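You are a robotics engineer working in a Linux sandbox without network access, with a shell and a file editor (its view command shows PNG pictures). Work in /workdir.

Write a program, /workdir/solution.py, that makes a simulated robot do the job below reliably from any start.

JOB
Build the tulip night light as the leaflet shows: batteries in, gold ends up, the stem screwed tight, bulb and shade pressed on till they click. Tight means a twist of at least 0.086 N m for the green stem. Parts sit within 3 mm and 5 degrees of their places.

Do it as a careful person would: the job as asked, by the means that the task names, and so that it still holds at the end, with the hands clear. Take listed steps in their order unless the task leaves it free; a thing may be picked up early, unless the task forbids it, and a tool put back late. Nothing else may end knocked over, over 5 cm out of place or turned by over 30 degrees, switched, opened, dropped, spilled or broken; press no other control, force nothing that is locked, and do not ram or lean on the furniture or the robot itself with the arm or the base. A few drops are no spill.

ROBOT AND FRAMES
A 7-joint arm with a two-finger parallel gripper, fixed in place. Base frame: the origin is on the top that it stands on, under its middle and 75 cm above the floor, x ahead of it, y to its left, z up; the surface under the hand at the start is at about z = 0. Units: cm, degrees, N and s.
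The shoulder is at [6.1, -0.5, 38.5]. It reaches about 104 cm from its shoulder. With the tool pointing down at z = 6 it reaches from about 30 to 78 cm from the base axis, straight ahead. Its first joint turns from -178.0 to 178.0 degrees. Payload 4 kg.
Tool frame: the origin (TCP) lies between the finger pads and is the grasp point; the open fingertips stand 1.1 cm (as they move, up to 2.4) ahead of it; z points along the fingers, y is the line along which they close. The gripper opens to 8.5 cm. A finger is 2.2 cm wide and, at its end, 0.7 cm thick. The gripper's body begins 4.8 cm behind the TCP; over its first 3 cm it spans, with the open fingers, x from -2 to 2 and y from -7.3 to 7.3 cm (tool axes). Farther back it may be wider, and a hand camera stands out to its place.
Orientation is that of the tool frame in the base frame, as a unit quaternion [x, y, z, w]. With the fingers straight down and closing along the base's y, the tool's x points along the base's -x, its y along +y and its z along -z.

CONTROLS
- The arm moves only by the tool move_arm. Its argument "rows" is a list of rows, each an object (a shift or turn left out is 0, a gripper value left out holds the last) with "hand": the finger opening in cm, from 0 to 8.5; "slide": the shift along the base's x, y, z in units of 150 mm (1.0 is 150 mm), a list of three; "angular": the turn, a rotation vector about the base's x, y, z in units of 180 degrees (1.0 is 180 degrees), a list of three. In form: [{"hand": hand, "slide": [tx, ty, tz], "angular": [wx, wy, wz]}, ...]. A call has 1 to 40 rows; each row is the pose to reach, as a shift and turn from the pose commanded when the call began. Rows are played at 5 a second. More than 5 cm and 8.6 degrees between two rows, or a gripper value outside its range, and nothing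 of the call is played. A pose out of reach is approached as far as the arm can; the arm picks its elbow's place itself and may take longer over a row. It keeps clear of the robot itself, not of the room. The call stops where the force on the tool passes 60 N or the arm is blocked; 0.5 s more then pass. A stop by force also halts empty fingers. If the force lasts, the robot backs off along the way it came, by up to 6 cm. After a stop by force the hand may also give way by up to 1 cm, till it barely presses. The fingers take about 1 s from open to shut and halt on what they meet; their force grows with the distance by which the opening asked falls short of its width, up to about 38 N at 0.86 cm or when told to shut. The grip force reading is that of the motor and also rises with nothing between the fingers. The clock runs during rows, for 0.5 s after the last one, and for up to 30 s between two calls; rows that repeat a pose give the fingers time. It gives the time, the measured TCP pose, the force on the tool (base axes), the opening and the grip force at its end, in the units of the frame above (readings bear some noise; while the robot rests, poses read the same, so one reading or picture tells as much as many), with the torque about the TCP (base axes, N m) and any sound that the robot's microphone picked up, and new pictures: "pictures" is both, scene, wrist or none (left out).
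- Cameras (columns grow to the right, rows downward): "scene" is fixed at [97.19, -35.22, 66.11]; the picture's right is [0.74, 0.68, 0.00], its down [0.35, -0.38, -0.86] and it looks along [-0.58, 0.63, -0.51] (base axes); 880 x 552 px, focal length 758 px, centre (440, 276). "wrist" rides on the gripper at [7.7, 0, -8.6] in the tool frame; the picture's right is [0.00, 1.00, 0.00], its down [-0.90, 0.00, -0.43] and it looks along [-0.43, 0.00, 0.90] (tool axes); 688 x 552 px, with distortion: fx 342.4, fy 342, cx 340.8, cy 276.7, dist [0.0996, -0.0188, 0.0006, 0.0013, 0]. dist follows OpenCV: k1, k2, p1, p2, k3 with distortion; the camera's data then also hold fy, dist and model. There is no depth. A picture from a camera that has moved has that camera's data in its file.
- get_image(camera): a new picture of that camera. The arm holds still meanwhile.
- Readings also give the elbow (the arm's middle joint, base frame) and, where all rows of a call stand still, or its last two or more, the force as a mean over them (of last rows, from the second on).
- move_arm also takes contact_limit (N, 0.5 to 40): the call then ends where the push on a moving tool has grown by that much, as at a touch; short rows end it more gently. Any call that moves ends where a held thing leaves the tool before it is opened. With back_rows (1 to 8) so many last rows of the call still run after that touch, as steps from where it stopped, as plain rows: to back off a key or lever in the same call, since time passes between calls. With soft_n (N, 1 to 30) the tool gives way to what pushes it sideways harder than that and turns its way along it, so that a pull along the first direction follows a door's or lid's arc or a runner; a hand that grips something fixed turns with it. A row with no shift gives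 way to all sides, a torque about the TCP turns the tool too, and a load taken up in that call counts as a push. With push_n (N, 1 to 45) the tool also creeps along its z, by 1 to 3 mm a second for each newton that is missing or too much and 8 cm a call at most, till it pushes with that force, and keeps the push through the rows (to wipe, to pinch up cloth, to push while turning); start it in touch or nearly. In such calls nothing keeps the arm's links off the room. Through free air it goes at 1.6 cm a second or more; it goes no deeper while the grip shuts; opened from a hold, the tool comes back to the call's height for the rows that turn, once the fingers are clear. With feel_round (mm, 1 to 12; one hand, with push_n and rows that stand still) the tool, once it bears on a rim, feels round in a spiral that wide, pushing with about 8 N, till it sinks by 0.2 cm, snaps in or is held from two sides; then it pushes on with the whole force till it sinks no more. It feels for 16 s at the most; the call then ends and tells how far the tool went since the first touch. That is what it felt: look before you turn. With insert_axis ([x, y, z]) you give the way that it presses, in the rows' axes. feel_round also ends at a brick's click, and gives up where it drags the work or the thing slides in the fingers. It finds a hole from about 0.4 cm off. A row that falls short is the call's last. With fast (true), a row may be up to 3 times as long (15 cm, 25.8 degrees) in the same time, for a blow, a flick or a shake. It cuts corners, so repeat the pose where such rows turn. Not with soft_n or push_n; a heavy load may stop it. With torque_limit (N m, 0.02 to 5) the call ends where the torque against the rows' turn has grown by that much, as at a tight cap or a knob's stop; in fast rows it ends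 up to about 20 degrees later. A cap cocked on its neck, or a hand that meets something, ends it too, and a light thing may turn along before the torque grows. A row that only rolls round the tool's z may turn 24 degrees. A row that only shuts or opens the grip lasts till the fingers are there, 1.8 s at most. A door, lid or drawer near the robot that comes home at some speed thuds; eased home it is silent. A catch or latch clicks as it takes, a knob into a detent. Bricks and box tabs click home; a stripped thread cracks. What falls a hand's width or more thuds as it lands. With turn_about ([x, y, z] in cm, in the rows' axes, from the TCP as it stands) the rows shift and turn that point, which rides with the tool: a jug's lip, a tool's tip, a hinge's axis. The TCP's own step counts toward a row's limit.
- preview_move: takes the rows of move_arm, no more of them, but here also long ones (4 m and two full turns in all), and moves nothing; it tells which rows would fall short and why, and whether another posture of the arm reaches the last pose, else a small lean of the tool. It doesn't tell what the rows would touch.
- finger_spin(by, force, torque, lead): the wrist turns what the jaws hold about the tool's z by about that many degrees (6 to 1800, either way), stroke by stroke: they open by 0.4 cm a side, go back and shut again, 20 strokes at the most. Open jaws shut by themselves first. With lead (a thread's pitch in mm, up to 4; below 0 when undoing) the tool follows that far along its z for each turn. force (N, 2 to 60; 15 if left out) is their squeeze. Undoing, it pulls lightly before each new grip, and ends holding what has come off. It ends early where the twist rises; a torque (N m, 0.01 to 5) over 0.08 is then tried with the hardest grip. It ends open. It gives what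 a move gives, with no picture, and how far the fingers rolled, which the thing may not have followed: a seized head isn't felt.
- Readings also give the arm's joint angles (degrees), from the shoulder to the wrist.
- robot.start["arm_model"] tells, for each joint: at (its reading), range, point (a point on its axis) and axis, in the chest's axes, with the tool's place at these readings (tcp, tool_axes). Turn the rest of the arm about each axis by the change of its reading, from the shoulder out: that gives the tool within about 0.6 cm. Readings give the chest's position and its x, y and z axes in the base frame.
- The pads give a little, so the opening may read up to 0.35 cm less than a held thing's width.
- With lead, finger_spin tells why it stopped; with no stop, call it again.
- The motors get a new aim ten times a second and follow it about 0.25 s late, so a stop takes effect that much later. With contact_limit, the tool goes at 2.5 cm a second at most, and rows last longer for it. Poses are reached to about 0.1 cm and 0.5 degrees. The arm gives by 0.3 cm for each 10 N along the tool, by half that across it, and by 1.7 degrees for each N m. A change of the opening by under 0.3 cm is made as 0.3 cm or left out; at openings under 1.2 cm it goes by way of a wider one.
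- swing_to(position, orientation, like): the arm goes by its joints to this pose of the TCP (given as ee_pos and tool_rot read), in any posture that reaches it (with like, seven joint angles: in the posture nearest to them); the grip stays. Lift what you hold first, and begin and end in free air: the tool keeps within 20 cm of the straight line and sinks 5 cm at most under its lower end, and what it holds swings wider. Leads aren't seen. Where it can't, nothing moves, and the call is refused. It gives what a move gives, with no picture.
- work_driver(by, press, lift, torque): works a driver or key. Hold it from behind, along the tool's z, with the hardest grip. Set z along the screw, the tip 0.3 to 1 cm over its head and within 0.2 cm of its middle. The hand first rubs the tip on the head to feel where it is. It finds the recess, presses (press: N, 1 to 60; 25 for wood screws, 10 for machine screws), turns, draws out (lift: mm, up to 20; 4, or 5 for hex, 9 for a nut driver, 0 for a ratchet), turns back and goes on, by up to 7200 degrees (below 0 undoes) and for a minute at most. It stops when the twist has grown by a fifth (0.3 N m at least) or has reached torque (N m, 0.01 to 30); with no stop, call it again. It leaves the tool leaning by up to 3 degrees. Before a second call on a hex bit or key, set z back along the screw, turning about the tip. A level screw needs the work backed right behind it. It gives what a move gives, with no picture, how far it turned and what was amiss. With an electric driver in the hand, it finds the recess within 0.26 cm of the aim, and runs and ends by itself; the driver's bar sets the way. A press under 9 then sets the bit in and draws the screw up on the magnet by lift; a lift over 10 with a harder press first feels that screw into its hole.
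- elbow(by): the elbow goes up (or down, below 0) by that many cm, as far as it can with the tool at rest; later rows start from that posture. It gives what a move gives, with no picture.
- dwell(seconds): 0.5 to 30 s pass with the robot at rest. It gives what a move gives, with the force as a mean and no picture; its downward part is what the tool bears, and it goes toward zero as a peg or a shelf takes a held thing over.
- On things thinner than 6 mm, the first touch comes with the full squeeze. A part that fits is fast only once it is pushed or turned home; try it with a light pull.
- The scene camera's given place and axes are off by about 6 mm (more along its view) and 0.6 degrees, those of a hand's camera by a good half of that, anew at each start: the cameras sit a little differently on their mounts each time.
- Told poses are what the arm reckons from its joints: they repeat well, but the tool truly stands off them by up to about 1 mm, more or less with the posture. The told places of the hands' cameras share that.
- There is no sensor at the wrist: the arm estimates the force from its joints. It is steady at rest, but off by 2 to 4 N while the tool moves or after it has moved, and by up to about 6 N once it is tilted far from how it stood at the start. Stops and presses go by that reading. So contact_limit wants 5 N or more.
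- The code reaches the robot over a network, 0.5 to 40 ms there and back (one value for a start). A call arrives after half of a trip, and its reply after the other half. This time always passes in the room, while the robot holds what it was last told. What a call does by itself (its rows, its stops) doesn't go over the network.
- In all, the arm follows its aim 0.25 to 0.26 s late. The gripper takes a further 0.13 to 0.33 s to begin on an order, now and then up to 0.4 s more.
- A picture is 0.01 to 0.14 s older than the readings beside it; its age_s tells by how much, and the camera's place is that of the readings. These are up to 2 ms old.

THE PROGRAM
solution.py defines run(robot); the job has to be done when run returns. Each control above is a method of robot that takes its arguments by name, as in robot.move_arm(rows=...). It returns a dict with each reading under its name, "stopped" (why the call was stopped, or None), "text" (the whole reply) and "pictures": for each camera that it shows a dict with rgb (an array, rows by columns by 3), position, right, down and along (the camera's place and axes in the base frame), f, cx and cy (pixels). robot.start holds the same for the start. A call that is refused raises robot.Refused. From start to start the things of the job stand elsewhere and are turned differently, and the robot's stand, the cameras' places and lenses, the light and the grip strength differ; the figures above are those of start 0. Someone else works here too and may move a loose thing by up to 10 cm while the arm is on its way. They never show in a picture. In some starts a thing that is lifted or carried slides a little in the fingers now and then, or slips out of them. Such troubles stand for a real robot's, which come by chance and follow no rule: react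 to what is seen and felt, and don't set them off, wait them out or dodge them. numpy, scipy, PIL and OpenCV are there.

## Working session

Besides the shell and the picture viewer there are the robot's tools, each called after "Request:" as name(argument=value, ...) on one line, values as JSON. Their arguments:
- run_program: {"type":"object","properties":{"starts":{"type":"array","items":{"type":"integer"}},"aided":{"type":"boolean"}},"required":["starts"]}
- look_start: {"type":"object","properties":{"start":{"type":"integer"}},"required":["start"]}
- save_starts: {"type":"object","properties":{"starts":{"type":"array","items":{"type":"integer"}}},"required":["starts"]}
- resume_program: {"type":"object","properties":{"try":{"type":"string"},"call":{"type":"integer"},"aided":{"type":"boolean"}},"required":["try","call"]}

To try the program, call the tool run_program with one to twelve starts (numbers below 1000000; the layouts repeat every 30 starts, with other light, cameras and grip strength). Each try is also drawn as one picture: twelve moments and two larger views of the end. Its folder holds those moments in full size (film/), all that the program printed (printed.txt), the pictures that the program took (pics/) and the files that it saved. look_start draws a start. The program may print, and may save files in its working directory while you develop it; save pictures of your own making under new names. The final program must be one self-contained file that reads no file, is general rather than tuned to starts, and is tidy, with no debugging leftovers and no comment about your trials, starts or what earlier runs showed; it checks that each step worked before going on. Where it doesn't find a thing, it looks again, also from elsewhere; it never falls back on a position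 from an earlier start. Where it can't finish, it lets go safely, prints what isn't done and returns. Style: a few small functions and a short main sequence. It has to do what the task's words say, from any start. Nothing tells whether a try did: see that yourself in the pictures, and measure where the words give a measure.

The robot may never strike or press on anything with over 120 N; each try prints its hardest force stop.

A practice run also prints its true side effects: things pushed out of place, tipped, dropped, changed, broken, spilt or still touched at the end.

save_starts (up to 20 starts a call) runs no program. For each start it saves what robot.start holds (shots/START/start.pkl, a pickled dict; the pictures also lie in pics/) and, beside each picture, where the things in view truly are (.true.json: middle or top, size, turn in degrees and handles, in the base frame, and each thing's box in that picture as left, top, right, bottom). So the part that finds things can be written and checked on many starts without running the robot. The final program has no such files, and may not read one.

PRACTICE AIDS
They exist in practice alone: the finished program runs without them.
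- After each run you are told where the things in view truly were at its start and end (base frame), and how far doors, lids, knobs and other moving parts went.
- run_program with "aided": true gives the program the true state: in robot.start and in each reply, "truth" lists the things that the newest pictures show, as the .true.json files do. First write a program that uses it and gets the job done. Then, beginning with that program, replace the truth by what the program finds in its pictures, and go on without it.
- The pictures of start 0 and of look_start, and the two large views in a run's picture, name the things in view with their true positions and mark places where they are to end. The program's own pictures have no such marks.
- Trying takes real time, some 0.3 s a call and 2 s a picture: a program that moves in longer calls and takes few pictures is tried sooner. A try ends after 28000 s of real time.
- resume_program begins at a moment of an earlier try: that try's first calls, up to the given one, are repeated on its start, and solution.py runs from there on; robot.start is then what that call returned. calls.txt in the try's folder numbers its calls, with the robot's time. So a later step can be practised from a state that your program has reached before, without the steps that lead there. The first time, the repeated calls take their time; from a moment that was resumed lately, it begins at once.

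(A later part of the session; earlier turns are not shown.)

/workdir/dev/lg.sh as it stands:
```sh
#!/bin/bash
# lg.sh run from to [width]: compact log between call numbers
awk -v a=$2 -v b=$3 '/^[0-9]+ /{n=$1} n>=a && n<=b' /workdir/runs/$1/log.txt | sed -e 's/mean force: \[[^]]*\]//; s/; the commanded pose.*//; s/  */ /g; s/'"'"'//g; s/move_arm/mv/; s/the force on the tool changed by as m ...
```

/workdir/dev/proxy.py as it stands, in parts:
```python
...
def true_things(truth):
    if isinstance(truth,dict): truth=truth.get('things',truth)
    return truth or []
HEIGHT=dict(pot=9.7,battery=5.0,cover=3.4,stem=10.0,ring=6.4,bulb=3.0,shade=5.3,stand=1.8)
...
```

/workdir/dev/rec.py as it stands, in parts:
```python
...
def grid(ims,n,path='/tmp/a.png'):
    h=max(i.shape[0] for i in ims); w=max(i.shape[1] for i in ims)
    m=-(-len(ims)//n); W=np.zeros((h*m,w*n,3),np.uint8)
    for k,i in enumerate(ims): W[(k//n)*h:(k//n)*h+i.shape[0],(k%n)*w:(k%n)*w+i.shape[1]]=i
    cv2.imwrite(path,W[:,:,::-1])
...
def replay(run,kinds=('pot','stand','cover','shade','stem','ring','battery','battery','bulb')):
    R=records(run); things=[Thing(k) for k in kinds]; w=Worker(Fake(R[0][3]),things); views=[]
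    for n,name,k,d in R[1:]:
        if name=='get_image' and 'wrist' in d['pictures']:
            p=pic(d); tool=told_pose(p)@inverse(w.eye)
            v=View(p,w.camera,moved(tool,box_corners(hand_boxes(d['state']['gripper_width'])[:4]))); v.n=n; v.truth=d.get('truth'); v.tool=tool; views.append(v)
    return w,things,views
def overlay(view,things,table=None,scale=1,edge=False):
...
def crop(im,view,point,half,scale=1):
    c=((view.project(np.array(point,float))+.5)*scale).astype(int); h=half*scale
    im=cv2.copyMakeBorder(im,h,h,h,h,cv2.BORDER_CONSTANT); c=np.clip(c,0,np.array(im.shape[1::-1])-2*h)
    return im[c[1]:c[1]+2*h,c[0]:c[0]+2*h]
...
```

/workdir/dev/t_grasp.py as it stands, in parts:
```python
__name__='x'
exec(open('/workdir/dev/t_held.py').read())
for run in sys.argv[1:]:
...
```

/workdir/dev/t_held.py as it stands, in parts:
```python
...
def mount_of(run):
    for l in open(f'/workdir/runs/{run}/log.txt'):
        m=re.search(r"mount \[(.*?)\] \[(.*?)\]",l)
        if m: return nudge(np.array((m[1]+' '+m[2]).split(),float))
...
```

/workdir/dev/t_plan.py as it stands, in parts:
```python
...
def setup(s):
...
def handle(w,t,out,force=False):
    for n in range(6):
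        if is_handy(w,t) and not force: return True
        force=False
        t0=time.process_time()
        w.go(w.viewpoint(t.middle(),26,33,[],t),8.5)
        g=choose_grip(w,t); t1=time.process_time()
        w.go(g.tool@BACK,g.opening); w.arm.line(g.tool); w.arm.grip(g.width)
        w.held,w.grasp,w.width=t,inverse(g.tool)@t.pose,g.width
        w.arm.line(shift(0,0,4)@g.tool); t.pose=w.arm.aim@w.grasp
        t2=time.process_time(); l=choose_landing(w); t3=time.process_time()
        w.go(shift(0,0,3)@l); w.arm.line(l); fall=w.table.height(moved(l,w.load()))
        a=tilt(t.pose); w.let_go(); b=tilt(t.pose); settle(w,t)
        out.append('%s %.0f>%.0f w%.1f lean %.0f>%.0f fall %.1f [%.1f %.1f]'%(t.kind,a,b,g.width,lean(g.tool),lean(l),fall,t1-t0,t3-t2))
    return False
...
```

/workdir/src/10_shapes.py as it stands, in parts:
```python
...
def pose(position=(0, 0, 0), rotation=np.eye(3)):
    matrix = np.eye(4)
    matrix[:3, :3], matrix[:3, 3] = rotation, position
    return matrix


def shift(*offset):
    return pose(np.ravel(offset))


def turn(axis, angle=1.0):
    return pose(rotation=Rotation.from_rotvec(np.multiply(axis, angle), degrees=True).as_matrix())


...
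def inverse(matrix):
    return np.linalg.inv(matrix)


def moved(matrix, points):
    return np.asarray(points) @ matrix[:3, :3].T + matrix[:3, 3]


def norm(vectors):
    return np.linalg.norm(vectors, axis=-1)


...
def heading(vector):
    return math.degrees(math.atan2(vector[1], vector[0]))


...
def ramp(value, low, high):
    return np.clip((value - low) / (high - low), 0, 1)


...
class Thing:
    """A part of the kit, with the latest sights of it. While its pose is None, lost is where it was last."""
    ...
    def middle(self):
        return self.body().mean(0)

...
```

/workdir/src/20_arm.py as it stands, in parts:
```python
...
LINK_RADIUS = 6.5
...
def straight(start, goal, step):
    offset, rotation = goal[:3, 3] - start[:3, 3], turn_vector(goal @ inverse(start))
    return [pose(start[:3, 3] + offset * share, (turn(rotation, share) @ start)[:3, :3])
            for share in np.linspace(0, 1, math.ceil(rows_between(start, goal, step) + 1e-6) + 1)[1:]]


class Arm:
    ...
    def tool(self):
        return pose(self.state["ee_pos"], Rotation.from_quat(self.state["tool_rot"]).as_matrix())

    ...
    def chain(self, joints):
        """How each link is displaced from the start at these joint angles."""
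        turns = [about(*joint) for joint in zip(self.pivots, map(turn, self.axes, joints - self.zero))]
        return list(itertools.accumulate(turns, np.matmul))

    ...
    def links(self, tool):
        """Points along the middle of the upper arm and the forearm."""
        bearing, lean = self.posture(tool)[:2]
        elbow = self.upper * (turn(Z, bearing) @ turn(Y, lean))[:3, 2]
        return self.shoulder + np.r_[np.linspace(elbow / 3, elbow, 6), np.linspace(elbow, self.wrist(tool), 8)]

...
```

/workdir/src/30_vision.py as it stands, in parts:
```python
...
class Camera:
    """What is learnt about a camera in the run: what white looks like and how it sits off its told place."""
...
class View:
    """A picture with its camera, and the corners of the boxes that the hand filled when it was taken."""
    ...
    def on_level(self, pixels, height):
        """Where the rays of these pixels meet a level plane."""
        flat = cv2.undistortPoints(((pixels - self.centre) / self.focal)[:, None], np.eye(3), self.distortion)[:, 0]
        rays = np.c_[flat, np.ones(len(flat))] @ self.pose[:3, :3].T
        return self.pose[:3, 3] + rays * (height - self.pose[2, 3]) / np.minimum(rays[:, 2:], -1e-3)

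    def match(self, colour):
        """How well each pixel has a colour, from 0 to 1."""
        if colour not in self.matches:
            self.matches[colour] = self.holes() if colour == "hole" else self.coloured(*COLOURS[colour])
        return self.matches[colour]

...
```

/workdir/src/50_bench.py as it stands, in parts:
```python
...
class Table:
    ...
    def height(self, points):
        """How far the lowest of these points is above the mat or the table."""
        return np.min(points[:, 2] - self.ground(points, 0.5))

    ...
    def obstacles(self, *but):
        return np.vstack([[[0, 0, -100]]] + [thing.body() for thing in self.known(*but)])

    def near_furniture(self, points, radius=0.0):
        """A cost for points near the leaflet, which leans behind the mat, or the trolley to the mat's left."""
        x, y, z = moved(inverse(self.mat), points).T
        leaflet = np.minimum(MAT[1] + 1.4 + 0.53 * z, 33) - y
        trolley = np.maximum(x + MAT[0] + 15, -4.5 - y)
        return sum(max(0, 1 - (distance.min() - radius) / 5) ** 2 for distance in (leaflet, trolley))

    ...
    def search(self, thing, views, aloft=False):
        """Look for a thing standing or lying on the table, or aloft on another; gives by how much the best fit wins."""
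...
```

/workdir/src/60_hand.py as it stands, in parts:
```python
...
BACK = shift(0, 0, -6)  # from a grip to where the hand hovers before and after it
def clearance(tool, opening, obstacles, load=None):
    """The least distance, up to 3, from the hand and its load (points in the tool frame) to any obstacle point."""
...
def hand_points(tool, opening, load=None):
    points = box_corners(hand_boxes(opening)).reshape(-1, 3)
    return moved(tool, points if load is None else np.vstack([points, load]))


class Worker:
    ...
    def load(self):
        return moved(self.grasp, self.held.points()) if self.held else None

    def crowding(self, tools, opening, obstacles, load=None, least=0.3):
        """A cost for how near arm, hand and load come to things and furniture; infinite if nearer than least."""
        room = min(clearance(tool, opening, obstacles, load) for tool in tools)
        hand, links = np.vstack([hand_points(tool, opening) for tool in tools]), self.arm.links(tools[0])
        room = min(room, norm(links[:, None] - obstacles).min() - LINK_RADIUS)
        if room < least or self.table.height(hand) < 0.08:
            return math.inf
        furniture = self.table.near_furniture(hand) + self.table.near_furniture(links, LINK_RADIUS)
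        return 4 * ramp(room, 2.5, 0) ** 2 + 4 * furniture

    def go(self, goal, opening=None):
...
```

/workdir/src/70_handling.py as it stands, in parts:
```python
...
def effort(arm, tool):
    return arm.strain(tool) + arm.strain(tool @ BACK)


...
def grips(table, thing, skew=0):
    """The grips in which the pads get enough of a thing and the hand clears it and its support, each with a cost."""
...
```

```bash
cd /workdir; cat > dev/t_why.py <<'EOF'
exec(open('/workdir/dev/t_plan.py').read())
def why(w,t):
    arm=w.arm; ob=w.table.obstacles(t); rows=[]
    for cost,g in grips(w.table,t):
        if g.mounts:
            way=[g.tool,*straight(g.tool,g.tool@BACK,1.5)]
            e=effort(arm,g.tool); room=min(clearance(x,g.opening,ob) for x in way); L=arm.links(g.tool)
            hand=np.vstack([hand_points(x,g.opening) for x in way])
            rows.append((cost+e+w.crowding(way,g.opening,ob),cost,e,room,norm(L[:,None]-ob).min()-LINK_RADIUS,w.table.near_furniture(hand),w.table.near_furniture(L,LINK_RADIUS),w.table.height(hand),heading(g.tool[:3,0])))
    rows.sort(key=lambda r:(r[0],r[2]))
    print(t.kind,t.pose[:3,3],'r %.0f'%norm(t.pose[:2,3]),moved(inverse(w.table.mat),t.pose[:3,3]))
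    for r in rows[:2]: print('    tot %.1f cost %.1f eff %.1f room %.1f linkroom %.1f furn %.1f %.1f h %.2f head %.0f'%r)
for a in sys.argv[1:]:
    s,k=a.split(':'); w=setup(int(s)); out=[]; print('==',s)
    for t in w.table.things:
        if t.kind==k: why(w,t)
    for t in sorted([t for t in w.table.things if t.kind!='stand'],key=lambda t:['pot','battery','cover','stem','ring','bulb','shade'].index(t.kind)):
        p=t.pose; handle(w,t,out)
        if t.pose is not p: print(' moved',t.kind,moved(inverse(w.table.mat),p[:3,3]),moved(inverse(w.table.mat),t.pose[:3,3]),'r %.0f'%norm(p[:2,3]))
    for t in w.table.things:
        if t.kind==k: why(w,t)
EOF
python3 dev/t_why.py 0:battery 10:cover 13:battery 15:battery 16:battery 17:cover 18:cover 26:cover 29:cover
```

```text
== 0
battery [15.3 33.9  0. ] r 37 [-33.7   6.4   0. ]
    tot 13.4 cost 0.0 eff 2.2 room 3.0 linkroom 27.5 furn 0.5 2.3 h 2.96 head 3
    tot 13.5 cost 0.0 eff 2.0 room 3.0 linkroom 27.5 furn 0.6 2.3 h 2.96 head 18
battery [62.4 27.7  0.6] r 68 [13.4  0.2  0.6]
    tot 0.1 cost 0.0 eff 0.1 room 3.0 linkroom 23.3 furn 0.0 0.0 h 2.96 head 32
    tot 0.1 cost 0.0 eff 0.1 room 3.0 linkroom 23.3 furn 0.0 0.0 h 2.96 head 17
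 moved shade [21.5 16.1  0.6] [ 15.  -12.    0.6] r 83
battery [15.3 33.9  0. ] r 37 [-33.7   6.4   0. ]
    tot 13.4 cost 0.0 eff 2.2 room 3.0 linkroom 27.5 furn 0.5 2.3 h 2.96 head 3
    tot 13.5 cost 0.0 eff 2.0 room 3.0 linkroom 27.5 furn 0.6 2.3 h 2.96 head 18
battery [62.4 27.7  0.6] r 68 [13.4  0.2  0.6]
    tot 0.1 cost 0.0 eff 0.1 room 3.0 linkroom 23.3 furn 0.0 0.0 h 2.96 head 32
    tot 0.1 cost 0.0 eff 0.1 room 3.0 linkroom 23.3 furn 0.0 0.0 h 2.96 head 17
== 10
cover [50.8  0.3  0.6] r 51 [-22.34   8.74   0.6 ]
    tot 11.6 cost 1.5 eff 0.1 room 3.0 linkroom 25.3 furn 0.0 2.5 h 2.90 head 1
    tot 11.6 cost 1.5 eff 0.1 room 3.0 linkroom 25.3 furn 0.0 2.5 h 2.90 head 16
 moved shade [18.63  6.04  0.6 ] [12.  -0.   0.6] r 84
cover [50.8  0.3  0.6] r 51 [-22.34   8.74   0.6 ]
    tot 11.6 cost 1.5 eff 0.1 room 3.0 linkroom 25.3 furn 0.0 2.5 h 2.90 head 1
    tot 11.6 cost 1.5 eff 0.1 room 3.0 linkroom 25.3 furn 0.0 2.5 h 2.90 head 16
== 13
battery [29.2 11.4  0. ] r 31 [-30.41  -0.85   0.  ]
    tot inf cost 0.0 eff inf room 3.0 linkroom 28.4 furn 0.7 0.7 h 2.96 head 158
    tot inf cost 1.5 eff inf room 3.0 linkroom 28.4 furn 0.7 0.7 h 2.85 head 158
battery [35.2  15.16  0.7 ] r 38 [-28.82   6.06   0.7 ]
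 moved battery [-28.82   6.06   0.7 ] [ 9.  12.   0.6] r 38
 moved shade [32.88  8.27  0.  ] [ 12.  -12.    0.6] r 85
battery [29.2 11.4  0. ] r 31 [-30.41  -0.85   0.  ]
    tot inf cost 0.0 eff inf room 3.0 linkroom 28.4 furn 0.7 0.7 h 2.96 head 158
    tot inf cost 1.5 eff inf room 3.0 linkroom 28.4 furn 0.7 0.7 h 2.85 head 158
battery [66.15 -7.38  0.6 ] r 67 [ 9.  12.   0.6]
    tot 0.2 cost 0.0 eff 0.1 room 3.0 linkroom 20.8 furn 0.0 0.0 h 2.96 head -46
    tot 0.2 cost 0.0 eff 0.0 room 2.7 linkroom 20.8 furn 0.0 0.0 h 2.96 head -31
== 15
battery [38.7 45.5  0.6] r 60 [-19.3  16.    0.6]
    tot 11.4 cost 0.0 eff 0.0 room 3.0 linkroom 27.6 furn 0.8 2.1 h 2.96 head 46
    tot 11.9 cost 0.0 eff 0.0 room 3.0 linkroom 27.6 furn 0.9 2.1 h 2.96 head 61
battery [49.5 36.4  0.6] r 61 [-8.5  6.9  0.6]
    tot 0.9 cost 0.0 eff 0.0 room 3.0 linkroom 25.2 furn 0.0 0.2 h 2.96 head 35
    tot 0.9 cost 0.0 eff 0.0 room 3.0 linkroom 25.2 furn 0.0 0.2 h 2.96 head 50
 moved pot [  0.6 -14.9   0.6] [  6.  -10.5   0.6] r 60
 moved stem [21.1  6.7  0.6] [9.  1.5 0.6] r 87
 moved shade [18.8 -2.8  0.6] [ -4.5 -12.    0.6] r 81
battery [38.7 45.5  0.6] r 60 [-19.3  16.    0.6]
    tot 11.4 cost 0.0 eff 0.0 room 3.0 linkroom 27.6 furn 0.8 2.1 h 2.96 head 46
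    tot 11.9 cost 0.0 eff 0.0 room 3.0 linkroom 27.6 furn 0.9 2.1 h 2.96 head 61
battery [49.5 36.4  0.6] r 61 [-8.5  6.9  0.6]
    tot 0.9 cost 0.0 eff 0.0 room 3.0 linkroom 25.2 furn 0.0 0.2 h 2.96 head 35
    tot 0.9 cost 0.0 eff 0.0 room 3.0 linkroom 25.2 furn 0.0 0.2 h 2.96 head 50
== 16
battery [ 76.1 -14.4   0.6] r 77 [ 6.24 14.34  0.6 ]
    tot 4.9 cost 0.0 eff 2.2 room 3.0 linkroom 23.9 furn 0.3 0.4 h 2.96 head 1
    tot 5.1 cost 0.0 eff 3.1 room 3.0 linkroom 23.9 furn 0.1 0.4 h 2.96 head -104
battery [35.8  1.1  0. ] r 36 [-33.06  -3.54   0.  ]
    tot 12.1 cost 0.0 eff 3.2 room 3.0 linkroom 29.2 furn 0.3 1.9 h 2.96 head -46
    tot 12.3 cost 0.0 eff 3.2 room 3.0 linkroom 29.2 furn 0.4 1.9 h 2.96 head -31
 moved ring [23.07 14.77  0.6 ] [ 16.5 -10.5   0.6] r 92
 moved shade [ 13.07 -30.85   2.2 ] [ -3.  -12.    0.6] r 70
battery [ 76.1 -14.4   0.6] r 77 [ 6.24 14.34  0.6 ]
    tot 4.9 cost 0.0 eff 2.2 room 3.0 linkroom 23.9 furn 0.3 0.4 h 2.96 head 1
    tot 5.1 cost 0.0 eff 3.1 room 3.0 linkroom 23.9 furn 0.1 0.4 h 2.96 head -104
battery [35.8  1.1  0. ] r 36 [-33.06  -3.54   0.  ]
    tot 12.1 cost 0.0 eff 3.2 room 3.0 linkroom 29.2 furn 0.3 1.9 h 2.96 head -46
    tot 12.3 cost 0.0 eff 3.2 room 3.0 linkroom 29.2 furn 0.4 1.9 h 2.96 head -31
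== 17
cover [48.9  3.   0.6] r 49 [-25.53   7.14   0.6 ]
    tot 13.0 cost 1.5 eff 0.4 room 3.0 linkroom 28.7 furn 0.0 2.8 h 2.90 head -2
    tot 13.0 cost 1.5 eff 0.4 room 3.0 linkroom 28.7 furn 0.0 2.8 h 2.90 head 13
 moved bulb [15.56  6.08  0.6 ] [15.  -9.   0.6] r 82
 moved shade [ 13.15 -26.45   5.35] [-10.83   9.36   0.6 ] r 71
cover [48.9  3.   0.6] r 49 [-25.53   7.14   0.6 ]
    tot 13.0 cost 1.5 eff 0.4 room 3.0 linkroom 26.9 furn 0.0 2.8 h 2.90 head -2
    tot 13.0 cost 1.5 eff 0.4 room 3.0 linkroom 26.9 furn 0.0 2.8 h 2.90 head 13
== 18
cover [38.1 39.1  0.6] r 55 [-24.4   8.6   0.6]
    tot 12.5 cost 1.5 eff 0.0 room 3.0 linkroom 26.3 furn 0.0 2.7 h 2.90 head 45
    tot 12.5 cost 1.5 eff 0.0 room 3.0 linkroom 26.3 furn 0.0 2.7 h 2.90 head 60
 moved pot [ -0.1 -18.4   0.6] [-15.  -10.5   0.6] r 64
 moved ring [ 14.7 -12.8   0.6] [ 10.5 -10.5   0.6] r 79
 moved bulb [21.4 -8.3  0.6] [-4.5  6.   0.6] r 87
 moved shade [6.1 6.8 0.6] [6.  3.  0.6] r 78
cover [38.1 39.1  0.6] r 55 [-24.4   8.6   0.6]
    tot 12.5 cost 1.5 eff 0.0 room 3.0 linkroom 26.3 furn 0.0 2.7 h 2.90 head 45
    tot 12.5 cost 1.5 eff 0.0 room 3.0 linkroom 26.3 furn 0.0 2.7 h 2.90 head 60
== 26
cover [48.5  2.2  0.6] r 49 [-24.18   5.8    0.6 ]
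    tot 11.0 cost 1.5 eff 0.4 room 3.0 linkroom 26.7 furn 0.0 2.3 h 2.90 head 4
    tot 11.0 cost 1.5 eff 0.4 room 3.0 linkroom 26.7 furn 0.0 2.3 h 2.90 head -11
 moved stem [34.06  2.83  1.35] [ 9.  -1.5  0.6] r 97
 moved bulb [ 19.37 -10.89   0.6 ] [-13.5  -6.    0.6] r 79
 moved shade [13.29 11.03  0.6 ] [ 6.  12.   0.6] r 81
cover [48.5  2.2  0.6] r 49 [-24.18   5.8    0.6 ]
    tot 11.0 cost 1.5 eff 0.4 room 3.0 linkroom 26.7 furn 0.0 2.3 h 2.90 head 4
    tot 11.0 cost 1.5 eff 0.4 room 3.0 linkroom 26.7 furn 0.0 2.3 h 2.90 head -11
== 29
cover [32.53 12.03  0.41] r 35 [-30.4    3.57   0.41]
    tot 13.6 cost 1.6 eff 3.8 room 3.0 linkroom 28.9 furn 0.5 1.6 h 2.98 head 45
    tot 14.5 cost 1.5 eff 5.0 room 3.0 linkroom 28.9 furn 0.4 1.6 h 3.12 head -45
 moved battery [-21.   -10.68   0.6 ] [-7.5  7.5  0.6] r 29
 moved stem [31.57 19.25  1.52] [15.  -1.5  0.6] r 90
cover [32.53 12.03  0.41] r 35 [-30.4    3.57   0.41]
    tot 13.6 cost 1.6 eff 3.8 room 3.0 linkroom 33.5 furn 0.5 1.6 h 2.98 head 45
    tot 14.5 cost 1.5 eff 5.0 room 3.0 linkroom 33.5 furn 0.4 1.6 h 3.12 head -45
```

```bash
cd /workdir; python3 -c "
exec(open('dev/rec.py').read())
ims=[cv2.imread(f'shots/{s}/pics/000_scene.png')[:,:,::-1] for s in (10,0,13,7)]
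grid(ims,2)
for c in ('scene','wrist'):
  for x in true_things(json.load(open(f'shots/10/pics/000_{c}.true.json'))): print({k:v for k,v in x.items() if k in ('name','centre','size','yaw','top','foot_top_z')})
"; grep -n "leant\|trolley" -r runs/*/printed.txt runs/*/log.txt | cut -c1-250 | head
```

```text
{'name': 'cream lamp pot', 'centre': [56.2, -34.7, 5.5], 'size': [8.9, 9.3, 9.7], 'yaw': 54.0, 'foot_top_z': [0.6, 10.3]}
{'name': 'blue battery', 'centre': [46.8, -27.4, 3.1], 'size': [1.4, 1.4, 5.0], 'yaw': -28.0, 'foot_top_z': [0.6, 5.6]}
{'name': 'blue battery', 'centre': [45.7, -6.0, 3.1], 'size': [1.4, 1.4, 5.0], 'yaw': 103.0, 'foot_top_z': [0.6, 5.6]}
{'name': 'brown battery cover', 'centre': [50.8, 0.3, 2.3], 'size': [8.0, 8.0, 3.4], 'yaw': -149.0, 'foot_top_z': [0.6, 4.0]}
{'name': 'green leaf ring', 'centre': [63.2, -13.9, 3.8], 'size': [10.6, 2.6, 6.4], 'yaw': -173.0, 'foot_top_z': [0.6, 7.0]}
{'name': 'green stem', 'centre': [64.6, -39.5, 5.6], 'size': [2.8, 2.8, 10.0], 'yaw': -139.0, 'foot_top_z': [0.6, 10.6]}
{'name': 'white bulb', 'centre': [60.1, -25.4, 2.1], 'size': [2.8, 2.8, 3.0], 'yaw': -112.0, 'foot_top_z': [0.6, 3.6]}
{'name': 'purple tulip shade', 'centre': [78.4, -30.1, 3.3], 'size': [4.7, 4.5, 5.3], 'yaw': 52.0, 'foot_top_z': [0.6, 5.9]}
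{'name': 'battery stand', 'centre': [45.9, -12.5, 1.5], 'size': [10.0, 4.4, 1.8], 'yaw': -44.0, 'foot_top_z': [0.6, 2.4]}
{'name': 'brown work mat', 'centre': [60.8, -21.5, 0.3], 'size': [52.0, 34.0, 0.6], 'yaw': -44.0, 'foot_top_z': [0.0, 0.6]}
{'name': 'cream lamp pot', 'centre': [56.2, -34.7, 5.5], 'size': [8.9, 9.3, 9.7], 'yaw': 54.0, 'foot_top_z': [0.6, 10.3]}
{'name': 'blue battery', 'centre': [46.8, -27.4, 3.1], 'size': [1.4, 1.4, 5.0], 'yaw': -28.0, 'foot_top_z': [0.6, 5.6]}
{'name': 'blue battery', 'centre': [45.7, -6.0, 3.1], 'size': [1.4, 1.4, 5.0], 'yaw': 103.0, 'foot_top_z': [0.6, 5.6]}
{'name': 'brown battery cover', 'centre': [50.8, 0.3, 2.3], 'size': [8.0, 8.0, 3.4], 'yaw': -149.0, 'foot_top_z': [0.6, 4.0]}
{'name': 'green leaf ring', 'centre': [63.2, -13.9, 3.8], 'size': [10.6, 2.6, 6.4], 'yaw': -173.0, 'foot_top_z': [0.6, 7.0]}
{'name': 'green stem', 'centre': [64.6, -39.5, 5.6], 'size': [2.8, 2.8, 10.0], 'yaw': -139.0, 'foot_top_z': [0.6, 10.6]}
{'name': 'white bulb', 'centre': [60.1, -25.4, 2.1], 'size': [2.8, 2.8, 3.0], 'yaw': -112.0, 'foot_top_z': [0.6, 3.6]}
{'name': 'purple tulip shade', 'centre': [78.4, -30.1, 3.3], 'size': [4.7, 4.5, 5.3], 'yaw': 52.0, 'foot_top_z': [0.6, 5.9]}
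{'name': 'battery stand', 'centre': [45.9, -12.5, 1.5], 'size': [10.0, 4.4, 1.8], 'yaw': -44.0, 'foot_top_z': [0.6, 2.4]}
{'name': 'brown work mat', 'centre': [60.8, -21.5, 0.3], 'size': [52.0, 34.0, 0.6], 'yaw': -44.0, 'foot_top_z': [0.0, 0.6]}
runs/011_start17/log.txt:51:53 move_arm {'rows': 20} t62 [ 55.27 -20.39  15.97] F [-1.2, 1.6, -1.1] w8.52 q [35, 60, 57, 119, 64, -7, -21] mean force: [-1.26, 1.39, -0.95] | the forearm leant on something, up to 5 N
runs/015_start13/log.txt:105:67 move_arm {'rows': 2} t132 [54.21  0.19 26.99] F [-0.1, 0.1, 2.2] w0.00 q [56, 30, 62, 124, -51, 15, 19] the forearm leant on something, up to 8 N | stopped in row 2: the held thing left the tool; the commanded pose is 
runs/015_start8/log.txt:333:221 move_arm {'rows': 6, 'contact_limit': 8} t512 [ 85.97 -46.78   4.98] F [-0.3, 0.3, -0.3] w8.52 q [-19, 104, -1, 2, 63, 42, -72] the forearm leant on something, up to 24 N
runs/015_start8/log.txt:334:222 move_arm {'rows': 3} t514 [ 85.41 -46.77   5.94] F [0.9, 0.9, -0.6] w8.52 q [-19, 98, 1, 12, 64, 40, -76] the forearm leant on something, up to 22 N
runs/015_start8/log.txt:388:259 move_arm {'rows': 6, 'contact_limit': 8} t586 [ 85.4  -47.25   4.52] F [-2.8, 0.3, -1.0] w8.52 q [-20, 103, 14, 2, 43, 42, -64] the forearm leant on something, up to 19 N
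runs/015_start8/log.txt:389:260 move_arm {'rows': 3} t587 [ 84.89 -47.38   6.08] F [1.4, -0.2, 0.7] w8.52 q [-17, 97, 32, 13, 26, 38, -65] the forearm leant on something, up to 19 N
```

View /tmp/a.png

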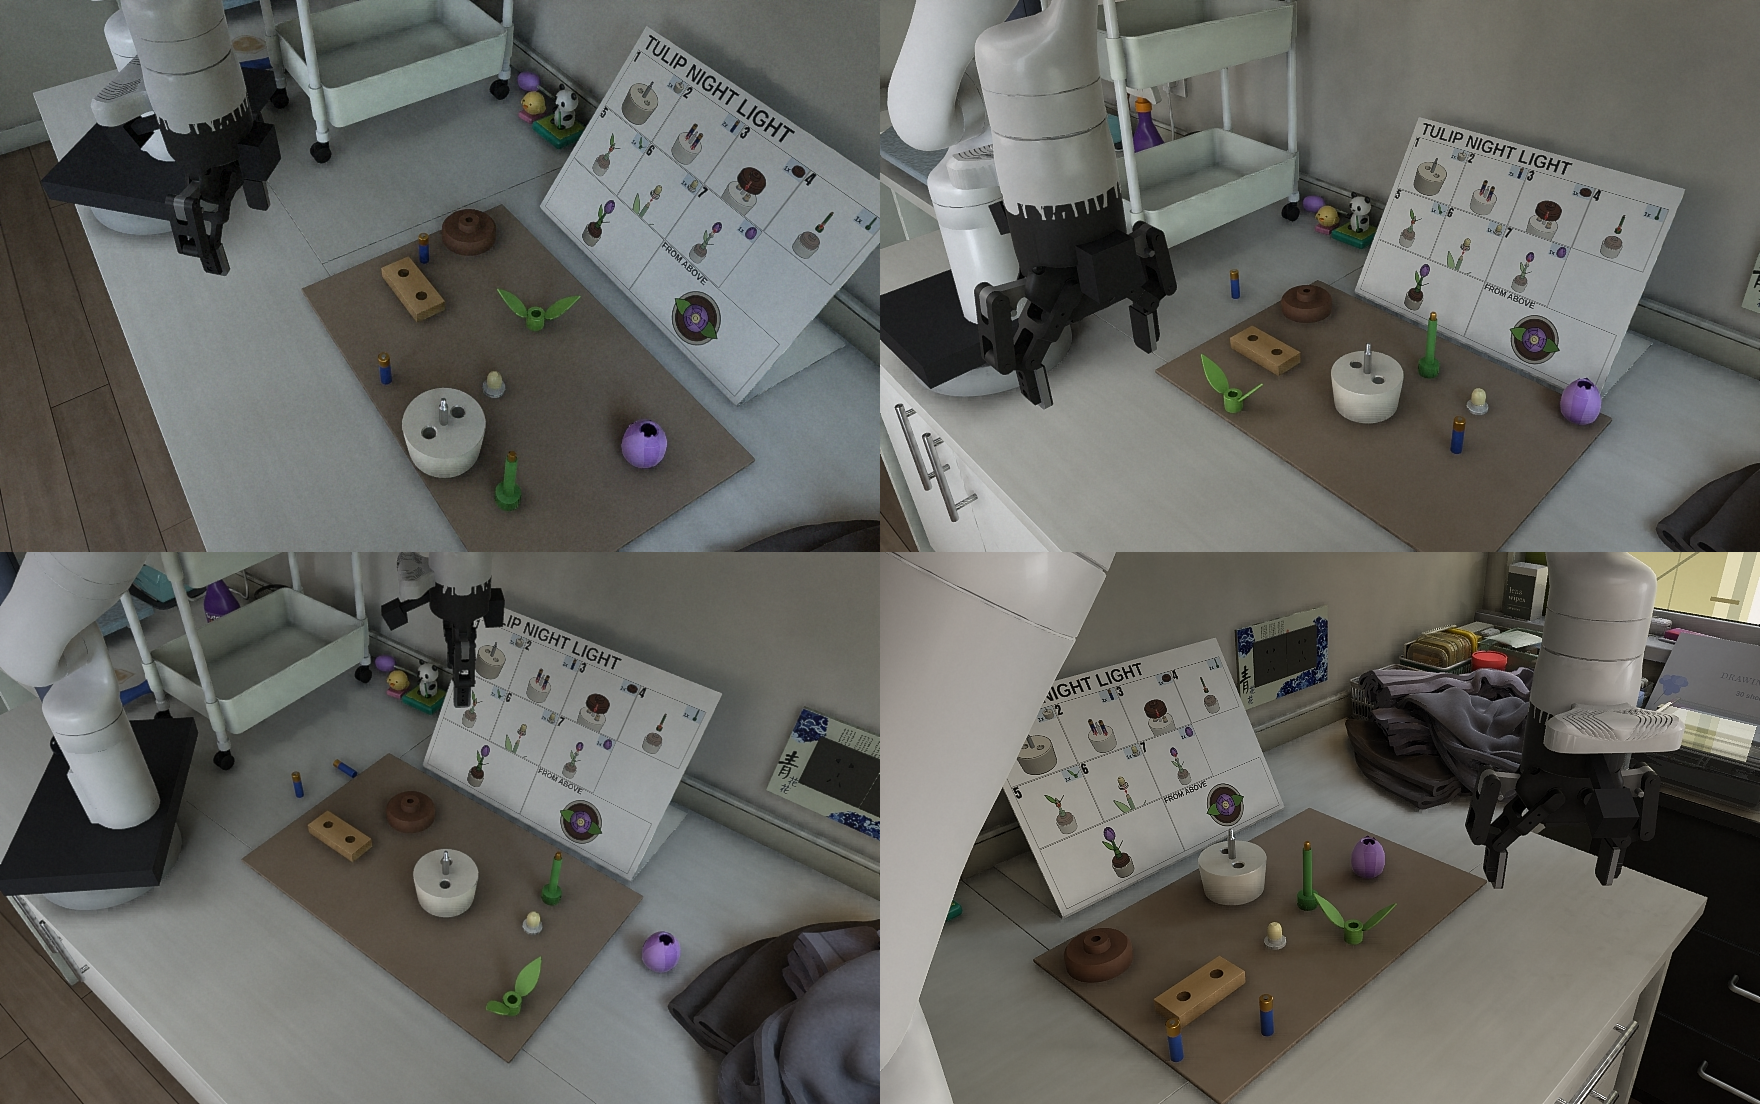

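```bash
cd /workdir; cat > /tmp/t.py <<'EOF'
exec(open('/workdir/dev/t_plan.py').read())
for s,px in ((10,[(321,162),(500,98),(280,107)]),(0,[(1291-880,220)]),(13,[(224,769-552),(364,683-552)])):
    w=setup(s); st=w.robot.start; v=View(st['pictures']['scene'],Camera())
    print(s,moved(inverse(w.table.mat),v.on_level(np.array(px,float),0)), 'robot',moved(inverse(w.table.mat),w.arm.shoulder))
# distances of links from the corner post at actual joint angles, in recorded runs
import re
for run in ['015_start0','015_start13','015_start17','015_start26','015_start29','011_start17','015_start8']:
    s=int(run.split('start')[1])%30; w=setup(s); a=w.arm; out=[]
    for l in open(f'runs/{run}/log.txt'):
        m=re.search(r'^(\d+) .* q \[(.*?)\]',l)
        if m:
            q=np.array(eval(m.group(2)),float); ch=a.chain(q); el=moved(ch[2],a.pivots[3]); wr=moved(ch[4],a.pivots[5])
            L=moved(inverse(w.table.mat),np.r_[np.linspace(a.shoulder,el,10),np.linspace(el,wr,10)])
            d=norm(np.maximum(0,np.c_[L[:,0]+41,-4.5-L[:,1]])); out.append((round(d.min(),1),int(m.group(1)),L[d.argmin()].round(0).tolist(),'leant' in l))
    print(run,sorted(out)[:1],[o for o in out if o[3]][:1],sorted(o[0] for o in out)[:12])
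EOF
python3 /tmp/t.py
```

```text
10 [[-49.66  -1.55   0.  ]
 [-49.78  34.37   0.  ]
 [-67.92  -1.11   0.  ]] robot [-54.37 -22.6   38.48]
0 [[-44.95  30.43   0.  ]] robot [-43.01 -27.49  38.48]
13 [[-43.53  -5.23   0.  ]
 [-43.    29.49   0.  ]] robot [-38.75 -25.31  38.5 ]
015_start0 [(np.float64(3.7), 19, [-37.0, -6.0, 68.0], False)] [] [np.float64(3.7), np.float64(3.7), np.float64(4.2), np.float64(4.3), np.float64(4.6), np.float64(6.4), np.float64(6.8), np.float64(9.9), np.float64(10.1), np.float64(10.1), np.float64(10.1), np.float64(10.5)]
015_start13 [(np.float64(0.0), 67, [-42.0, -4.0, 75.0], True)] [(np.float64(0.0), 67, [-42.0, -4.0, 75.0], True)] [np.float64(0.0), np.float64(0.0), np.float64(0.2), np.float64(1.9), np.float64(4.5), np.float64(5.1), np.float64(5.3), np.float64(5.7), np.float64(5.7), np.float64(6.8), np.float64(7.7), np.float64(8.0)]
015_start17 [(np.float64(4.9), 69, [-37.0, -7.0, 60.0], False)] [] [np.float64(4.9), np.float64(4.9), np.float64(5.0), np.float64(5.0), np.float64(5.5), np.float64(5.5), np.float64(5.5), np.float64(6.4), np.float64(6.4), np.float64(6.5), np.float64(6.5), np.float64(6.5)]
015_start26 [(np.float64(4.5), 70, [-37.0, -7.0, 73.0], False)] [] [np.float64(4.5), np.float64(4.5), np.float64(4.5), np.float64(4.9), np.float64(5.3), np.float64(5.3), np.float64(5.3), np.float64(6.9), np.float64(9.8), np.float64(10.4), np.float64(10.5), np.float64(11.5)]
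015_start29 [(np.float64(2.5), 114, [-38.0, -3.0, 58.0], False)] [] [np.float64(2.5), np.float64(2.5), np.float64(3.8), np.float64(3.9), np.float64(4.8), np.float64(4.8), np.float64(6.3), np.float64(6.8), np.float64(8.3), np.float64(12.1), np.float64(12.1), np.float64(12.3)]
011_start17 [(np.float64(0.0), 53, [-49.0, -1.0, 52.0], True)] [(np.float64(0.0), 53, [-49.0, -1.0, 52.0], True)] [np.float64(0.0), np.float64(10.6), np.float64(11.4), np.float64(12.9), np.float64(13.3), np.float64(14.2), np.float64(14.2), np.float64(15.2), np.float64(16.3), np.float64(16.8), np.float64(17.1), np.float64(17.1)]
015_start8 [(np.float64(7.3), 66, [-37.0, -10.0, 63.0], False)] [(np.float64(12.8), 221, [-37.0, -17.0, 34.0], True)] [np.float64(7.3), np.float64(7.3), np.float64(7.3), np.float64(7.3), np.float64(7.5), np.float64(7.7), np.float64(7.8), np.float64(9.6), np.float64(9.6), np.float64(9.6), np.float64(9.6), np.float64(10.0)]
```

```bash
cd /workdir; python3 - <<'EOF'
import re
p='src/60_hand.py'; s=open(p).read()
s=s.replace("""        furniture = self.table.near_furniture(hand) + self.table.near_furniture(links, LINK_RADIUS)
        return 4 * ramp(room, 2.5, 0) ** 2 + 4 * furniture
""","""        furniture = 2 * self.table.near_furniture(hand) + self.table.near_furniture(links, 0.75 * LINK_RADIUS)
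        return 4 * ramp(room, 2.5, 0) ** 2 + 2 * furniture
""")
open(p,'w').write(s)
EOF
cat dev/t_held.py; python3 dev/stat.py '015*' | cut -c1-220; dev/lg.sh 015_start24 170 260 230 | grep -i "bulb" | head -20
```

```text
exec(open('/workdir/dev/rec.py').read())
import re
def held_views(run):
    "views with the kind held, from the log"
    L=open(f'/workdir/runs/{run}/log.txt').read().split('\n'); out={}; n=None
    for l in L:
        m=re.match(r'(\d+) picture',l)
        if m: n=int(m[1])
        m=re.match(r"  >> check_grasp \('(\w+)",l)
        if m: out[n]=m[1]
    return out
def mount_of(run):
    for l in open(f'/workdir/runs/{run}/log.txt'):
        m=re.search(r"mount \[(.*?)\] \[(.*?)\]",l)
        if m: return nudge(np.array((m[1]+' '+m[2]).split(),float))
if __name__=='__main__':
    run=sys.argv[1]; w,things,V=replay(run); w.camera.mount=mount_of(run); H=held_views(run); ims=[]

    for v in V:
        if v.n in map(int,sys.argv[2:]):
            x=[x for x in true_things(v.truth) if x['name'].endswith(H[v.n])]; x=min(x,key=lambda x:norm(x['centre']-v.tool[:3,3]))
            t=true_thing(x); t.pose=shift(x['centre'])@turn(Z,x['yaw'])@shift(0,0,-HEIGHT[t.kind]/2)
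            ims.append(crop(overlay(v,[t],w.table,3,True),v,t.middle(),75,3))
    grid(ims,3)
slide/tilt 015_start0 138 ring dz -0.47 err [0.02, 0.08, 0.09] tilt est/true 0.3 0.0
015_start13 67 move_arm {'rows': 2} t132 [54.21  0.19 26.99] F [-0.1, 0.1, 2.2] w0.00  the forearm leant on something, up to 8 N | stopped in row 2: the held thing left the tool; the commanded pose is now the measured on
slide/tilt 015_start13 180 battery dz 0.26 err [-0.07, 0.14, -0.28] tilt est/true 0.3 0.0
slide/tilt 015_start13 259 ring dz -0.48 err [-0.09, 0.01, 0.27] tilt est/true 0.5 1.0
slide/tilt 015_start13 283 bulb dz 0.24 err [-0.2, 0.11, -0.31] tilt est/true 0.5 1.0
slide/tilt 015_start17 175 bulb dz 0.00 err [-0.25, 0.05, -0.13] tilt est/true 7.3 0.0
slide/tilt 015_start17 178 bulb dz 0.01 err [-0.23, -0.06, -0.11] tilt est/true 0.1 7.0
slide/tilt 015_start17 180 bulb dz -0.01 err [-0.19, -0.04, -0.08] tilt est/true 0.2 7.0
slide/tilt 015_start17 182 bulb dz 0.01 err [-0.14, -0.04, -0.09] tilt est/true 0.1 7.0
slide/tilt 015_start17 185 bulb dz 0.00 err [-0.13, -0.14, -0.11] tilt est/true 0.2 7.0
slide/tilt 015_start17 203 bulb dz 0.24 err [-0.17, 0.05, -0.29] tilt est/true 0.1 0.0
slide/tilt 015_start19 22 pot dz 0.00 err [-0.1, -0.15, -0.02] tilt est/true 6.0 6.0
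015_start19 123 move_arm {'rows': 4, 'push_n': 9, 'feel_round': 4} t218 [ 61.84 -34.46  17.15] F [-1.2, 1.8, 0.7] w1.20   | the tool went since the first touch: [-0.03, 0.07, -0.54] | stopped in row 4: it sank and bears 
slide/tilt 015_start2 74 cover dz 0.28 err [0.04, -0.07, 0.06] tilt est/true 0.2 1.0
slide/tilt 015_start24 22 pot dz 0.00 err [0.05, 0.09, -0.02] tilt est/true 7.0 7.0
slide/tilt 015_start24 177 bulb dz -0.12 err [-0.03, 0.09, 0.01] tilt est/true 3.8 0.0
slide/tilt 015_start24 179 bulb dz 0.00 err [-0.05, 0.09, 0.0] tilt est/true 0.2 3.0
slide/tilt 015_start29 117 cover dz 0.00 err [-0.1, 0.04, 0.05] tilt est/true 5.6 5.0
015_start8 221 move_arm {'rows': 6, 'contact_limit': 8} t512 [ 85.97 -46.78   4.98] F [-0.3, 0.3, -0.3] w8.52  the forearm leant on something, up to 24 N
015_start8 222 move_arm {'rows': 3} t514 [ 85.41 -46.77   5.94] F [0.9, 0.9, -0.6] w8.52  the forearm leant on something, up to 22 N
015_start8 259 move_arm {'rows': 6, 'contact_limit': 8} t586 [ 85.4  -47.25   4.52] F [-2.8, 0.3, -1.0] w8.52  the forearm leant on something, up to 19 N
015_start8 260 move_arm {'rows': 3} t587 [ 84.89 -47.38   6.08] F [1.4, -0.2, 0.7] w8.52  the forearm leant on something, up to 19 N
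battery 90 rms [0.15 0.09 0.12] max [0.27 0.2  0.28] ov min/med [0.55 0.81]
cover 30 rms [0.11 0.09 0.09] max [0.19 0.18 0.23] ov min/med [0.8  0.93]
stem 24 rms [0.11 0.1  0.08] max [0.25 0.2  0.16] ov min/med [0.87  0.935]
ring 24 rms [0.09 0.08 0.14] max [0.18 0.17 0.27] ov min/med [0.88 0.97]
bulb 29 rms [0.14 0.09 0.16] max [0.25 0.2  0.4 ] ov min/med [0.46 0.79]
shade 18 rms [0.08 0.11 0.08] max [0.16 0.18 0.12] ov min/med [0.85  0.935]
pot 6 rms [0.06 0.1  0.05] max [0.1  0.15 0.08] ov min/med [0.78 0.79]
gap battery 0.13 0.13 0.07 0.06 0.06 0.14 0.07 0.06 0.04 0.06 0.14 0.06 0.14 0.06 0.03 0.05 0.14 0.04 0.05 0.12
gap cover 0.17 0.12 0.15 0.04 0.09 0.19 0.12 0.10 0.16 0.14
gap stem 0.20 0.15 0.06 0.11 0.21 0.25 0.24 0.22
gap ring 0.03 0.27 0.05 0.08 0.05 0.08 0.29 0.07
gap bulb 0.07 0.26 0.04 0.07 0.05 0.06 0.08 0.29
gap shade 0.19 0.06 0.12 0.26 0.17 0.08
 >> update (True, bulb [65.39 35.7 2.1 ] tilt 0.0 ERR [-0.01 0.1 0. ] true tilt 0, ov 0.97) 
 >> check_grasp (bulb [65.29 35.73 6.02] tilt 0.1 ERR [-0.11 0.13 -0.08] true tilt 0, ov 0.90, grasp [-0.02 0. 3.24] axis [ 0. -0. -1.]) 
 >> check_grasp (bulb [47.67 17.99 26.31] tilt 3.8 ERR [-0.03 0.09 0.01] true tilt 0, ov 0.80, grasp [0.14 0. 3.12] axis [-0.06 -0. -1. ]) 
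 >> check_grasp (bulb [51.45 19.09 22.2 ] tilt 0.2 ERR [-0.05 0.09 0. ] true tilt 3, ov 0.87, grasp [0.14 0. 3.12] axis [-0.06 -0. -1. ]) 
 >> seat_gap (0.08, bulb [51.5 19.07 19.63] tilt 1.6 ERR [-0. 0.07 -0.07] true tilt 0, pot [51.52 19.08 5.45] tilt 0.0 ERR [0.02 0.08 0.05] true tilt 0 dyaw 1, ov 0.85, off [-0.03 -0.01 -0.07] tilt 1.6) 
```

```bash
cd /workdir; cat > dev/t_held2.py <<'EOF'
exec(open('/workdir/dev/t_held.py').read().split("if __name__")[0])
def cases(run):
    "picture number, kind, grasp before, as logged"
    L=open(f'/workdir/runs/{run}/log.txt').read().split('\n'); n=None; mounts=False; out=[]
    for l in L:
        m=re.match(r'(\d+) picture',l)
        if m: n=int(m[1])
        if 'choose_grip' in l: mounts='mounts' in l; first=True
        m=re.match(r"  >> check_grasp \('(\w+)",l)
        if m and mounts: out.append((n,m[1],first)); first=False
    return out
def load(run):
    w,things,V=replay(run); w.camera.mount=mount_of(run); V={v.n:v for v in V}; out=[]
    for n,k,first in cases(run):
        v=V[n]; x=[x for x in true_things(v.truth) if x['name'].endswith(k)]
        if not x: continue
        x=min(x,key=lambda x:norm(x['centre']-v.tool[:3,3]))
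        t=Thing(k); t.pose=shift(x['centre'])@turn(Z,x['yaw'])@shift(0,0,-HEIGHT[k]/2)
        g=inverse(v.tool)@t.pose
        out.append((n,t,v,g,first))
    return w,out
if __name__=='__main__' and sys.argv[0].endswith('t_held2.py'):
    ims=[]
    for a in sys.argv[1:]:
        run,*ns=a.split(':'); w,C=load(run)
        for n,t,v,g,first in C:
            if str(n) in ns:
                g[:2,3]=0; t.pose=v.tool@g
                ims.append(crop(overlay(v,[t],w.table,4,True),v,t.middle(),55,4))
    grid(ims,4)
EOF
python3 dev/t_held2.py 015_start13:180:283:281 015_start17:175:203:173 015_start24:177:179; dev/lg.sh 015_start17 168 206 200 | grep -v "picture\|>> search"
```

```text
 >> inspect (bulb [ 55.15 -28.96 2.1 ] tilt 0.0 ERR [-0.15 0.04 -0. ] true tilt 0, ov 0.97) 
 >> choose_grip (bulb, mounts, lean 0, w, 1.8, 4.2, [ 55.15 -28.96 3.77]) 
169 mv {rows: 2} t413 [ 58.59 -28.88 16.56] F [0.0, 0.9, -0.9] w4.20 q [-29, 52, 0, 69, 0, 58, 29] 
170 mv {rows: 4} t415 [ 55.13 -28.96 9.74] F [-0.1, 0.7, -0.2] w4.20 q [-29, 55, 4, 79, -4, 46, 19] 
 >> update (True, bulb [ 55.15 -28.96 2.1 ] tilt 0.0 ERR [-0.15 0.04 -0. ] true tilt 0, ov 0.98) 
172 mv {rows: 6, cl: 8} t418 [ 55.11 -28.94 3.69] F [0.1, 1.3, 0.8] w4.20 q [-29, 61, 3, 79, -4, 40, 19] 
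173 mv {rows: 2} t419 [ 55.09 -28.97 3.81] F [-0.1, 1.5, 0.4] w1.80 q [-29, 61, 3, 79, -4, 40, 19] 
174 mv {rows: 4} t421 [ 55.21 -28.98 7.81] F [-0.3, 1.1, -0.4] w1.80 q [-29, 57, 3, 79, -4, 44, 19] 
 >> check_grasp (bulb [ 55.15 -28.95 6.07] tilt 7.3 ERR [-0.25 0.05 -0.13] true tilt 0, ov 0.87, grasp [ 0.27 -0. 3.24] axis [-0.13 0. -0.99]) 
176 mv {rows: 4} t422 [ 55.16 -28.91 14.99] F [-0.7, 0.1, 0.2] w1.80 q [-29, 50, 4, 78, -4, 52, 18] 
177 swing_to {} t426 [ 60.36 -19.05 28.45] F [0.2, 0.7, -0.6] w1.80 q [-16, 44, -1, 64, 8, 75, 64] 
 >> check_grasp (bulb [ 60.17 -19.16 26.69] tilt 0.1 ERR [-0.23 -0.06 -0.11] true tilt 7, ov 0.59, grasp [ 0.27 -0. 3.25] axis [-0.13 0. -0.99]) 
 >> update (True, pot [ 62.73 -16.14 5.45] tilt 0.0 ERR [-0.07 0.06 -0.05] true tilt 0 dyaw -1, ov 0.83) 
179 mv {rows: 3} t427 [ 62.79 -16.03 23.97] F [0.7, 0.2, -0.2] w1.80 q [-13, 48, -1, 64, 8, 71, 61] 
 >> check_grasp (bulb [ 62.61 -16.14 22.22] tilt 0.2 ERR [-0.19 -0.04 -0.08] true tilt 7, ov 0.60, grasp [ 0.27 -0. 3.24] axis [-0.13 0. -0.99]) 
 >> update (True, pot [ 62.73 -16.13 5.45] tilt 0.0 ERR [-0.07 0.07 -0.05] true tilt 0 dyaw -1, ov 0.89) 
 !! insert TROUBLE the bulb sits askew in the fingers
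181 mv {rows: 3} t429 [ 62.83 -16.04 26.94] F [-0.5, 0.5, -0.5] w1.80 q [-13, 47, -1, 61, 8, 75, 61] 
 >> check_grasp (bulb [ 62.66 -16.14 25.21] tilt 0.1 ERR [-0.14 -0.04 -0.09] true tilt 7, ov 0.64, grasp [ 0.27 -0. 3.25] axis [-0.13 0. -0.99]) 
183 swing_to {} t431 [55.24 -3.39 16.52] F [0.1, 0.4, -0.3] w1.80 q [-1, 43, -1, 90, 9, 51, 46] 
184 mv {rows: 5} t433 [55.26 -3.43 6.85] F [-0.8, 0.3, 0.0] w1.80 q [-1, 54, 0, 92, 10, 39, 44] 
 >> check_grasp (bulb [55.07 -3.54 5.09] tilt 0.2 ERR [-0.13 -0.14 -0.11] true tilt 7, ov 0.70, grasp [ 0.27 -0. 3.25] axis [-0.13 0. -0.99]) 
186 mv {rows: 4} t434 [55.17 -3.44 4.41] F [-1.0, 1.3, 1.0] w1.80 q [-1, 56, 0, 92, 10, 36, 43] 
187 mv {rows: 6, cl: 6} t436 [55.24 -3.43 3.91] F [-1.3, 0.7, 3.6] w1.80 q [-1, 57, 0, 92, 10, 36, 43] 
188 mv {rows: 2} t437 [55.25 -3.43 3.8 ] F [-0.7, 0.8, 1.4] w3.36 q [-1, 57, 0, 92, 10, 36, 43] 
189 mv {rows: 4} t439 [55.71 -2.82 9.77] F [-0.6, 0.6, -1.8] w3.36 q [0, 51, 0, 91, 8, 43, 45] 
 >> set_down 
 >> recover 
190 mv {rows: 2} t440 [55.68 -2.78 9.75] F [-0.7, 0.6, -1.6] w8.52 q [0, 51, 0, 91, 8, 43, 45] 
191 mv {rows: 4} t442 [57.06 -0.65 16.64] F [-1.2, -0.7, -0.7] w8.52 q [-5, 43, -6, 91, 6, 46, 52] 
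 >> inspect (bulb [55.01 -3.64 2.1 ] tilt 0.0 ERR [-0.09 -0.04 -0. ] true tilt 0, ov 0.84) 
 >> choose_grip (bulb, mounts, lean 0, w, 1.8, 4.2, [55.01 -3.64 3.77]) 
193 swing_to {} t444 [55.03 -3.66 13.49] F [0.3, 1.9, 2.0] w8.52 q [-4, 44, 0, 96, -1, 40, 35] 
194 mv {rows: 2} t446 [55.02 -3.65 13.48] F [0.4, 1.9, 2.1] w4.24 q [-4, 44, 0, 96, -1, 40, 35] 
195 mv {rows: 3} t447 [55.02 -3.65 9.76] F [-0.9, 0.2, 0.7] w4.24 q [-4, 48, 0, 97, -1, 35, 35] 
 >> update (True, bulb [55.04 -3.61 2.1 ] tilt 0.0 ERR [-0.06 -0.01 -0. ] true tilt 0, ov 0.93) 
197 mv {rows: 6, cl: 8} t450 [55.05 -3.66 3.77] F [-1.4, 0.5, 1.2] w4.24 q [-4, 55, 0, 97, 0, 28, 35] 
198 mv {rows: 2} t452 [55.06 -3.67 3.78] F [-1.0, 0.4, 1.1] w1.76 q [-4, 55, 0, 97, 0, 28, 35] 
199 mv {rows: 4} t453 [55.02 -3.59 7.75] F [-1.3, 1.0, -1.1] w1.76 q [-4, 50, 0, 97, 0, 32, 35] 
 >> check_grasp (bulb [54.93 -3.58 6.08] tilt 0.1 ERR [-0.17 -0.08 -0.02] true tilt 0, ov 0.57, grasp [0.01 0.01 3.17] axis [ 0. -0. -1.]) 
201 mv {rows: 4} t455 [55.08 -3.62 15. ] F [0.2, 0.7, 0.4] w1.76 q [-5, 42, 0, 96, 0, 42, 34] 
202 swing_to {} t458 [ 59.11 -14.51 27.91] F [-1.0, 1.5, -0.1] w1.76 q [-16, 38, -1, 75, 0, 66, -8] 
 >> check_grasp (bulb [ 59.03 -14.45 26.01] tilt 0.1 ERR [-0.17 0.05 -0.29] true tilt 0, ov 0.73, grasp [0.01 0.01 3.41] axis [ 0. -0. -1.]) 
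 >> update (True, pot [ 62.73 -16.13 5.45] tilt 0.0 ERR [-0.07 0.07 -0.05] true tilt 0 dyaw -1, ov 0.86) 
204 mv {rows: 3} t460 [ 62.69 -16.14 24.12] F [-1.1, 0.3, -0.8] w1.76 q [-16, 46, 0, 68, 0, 66, -8] 
 >> check_grasp (bulb [ 62.62 -16.1 22.3 ] tilt 0.1 ERR [-0.18 0.1 -0.2 ] true tilt 0, ov 0.83, grasp [0.01 0.01 3.33] axis [ 0. -0. -1.]) 
 >> update (True, pot [ 62.74 -16.13 5.45] tilt 0.0 ERR [-0.06 0.07 -0.05] true tilt 0 dyaw -1, ov 0.94) 
206 mv {rows: 3} t461 [ 62.75 -16.12 23.26] F [-0.6, 0.2, 1.7] w1.76 q [-16, 46, 0, 69, 0, 65, -8] 
```

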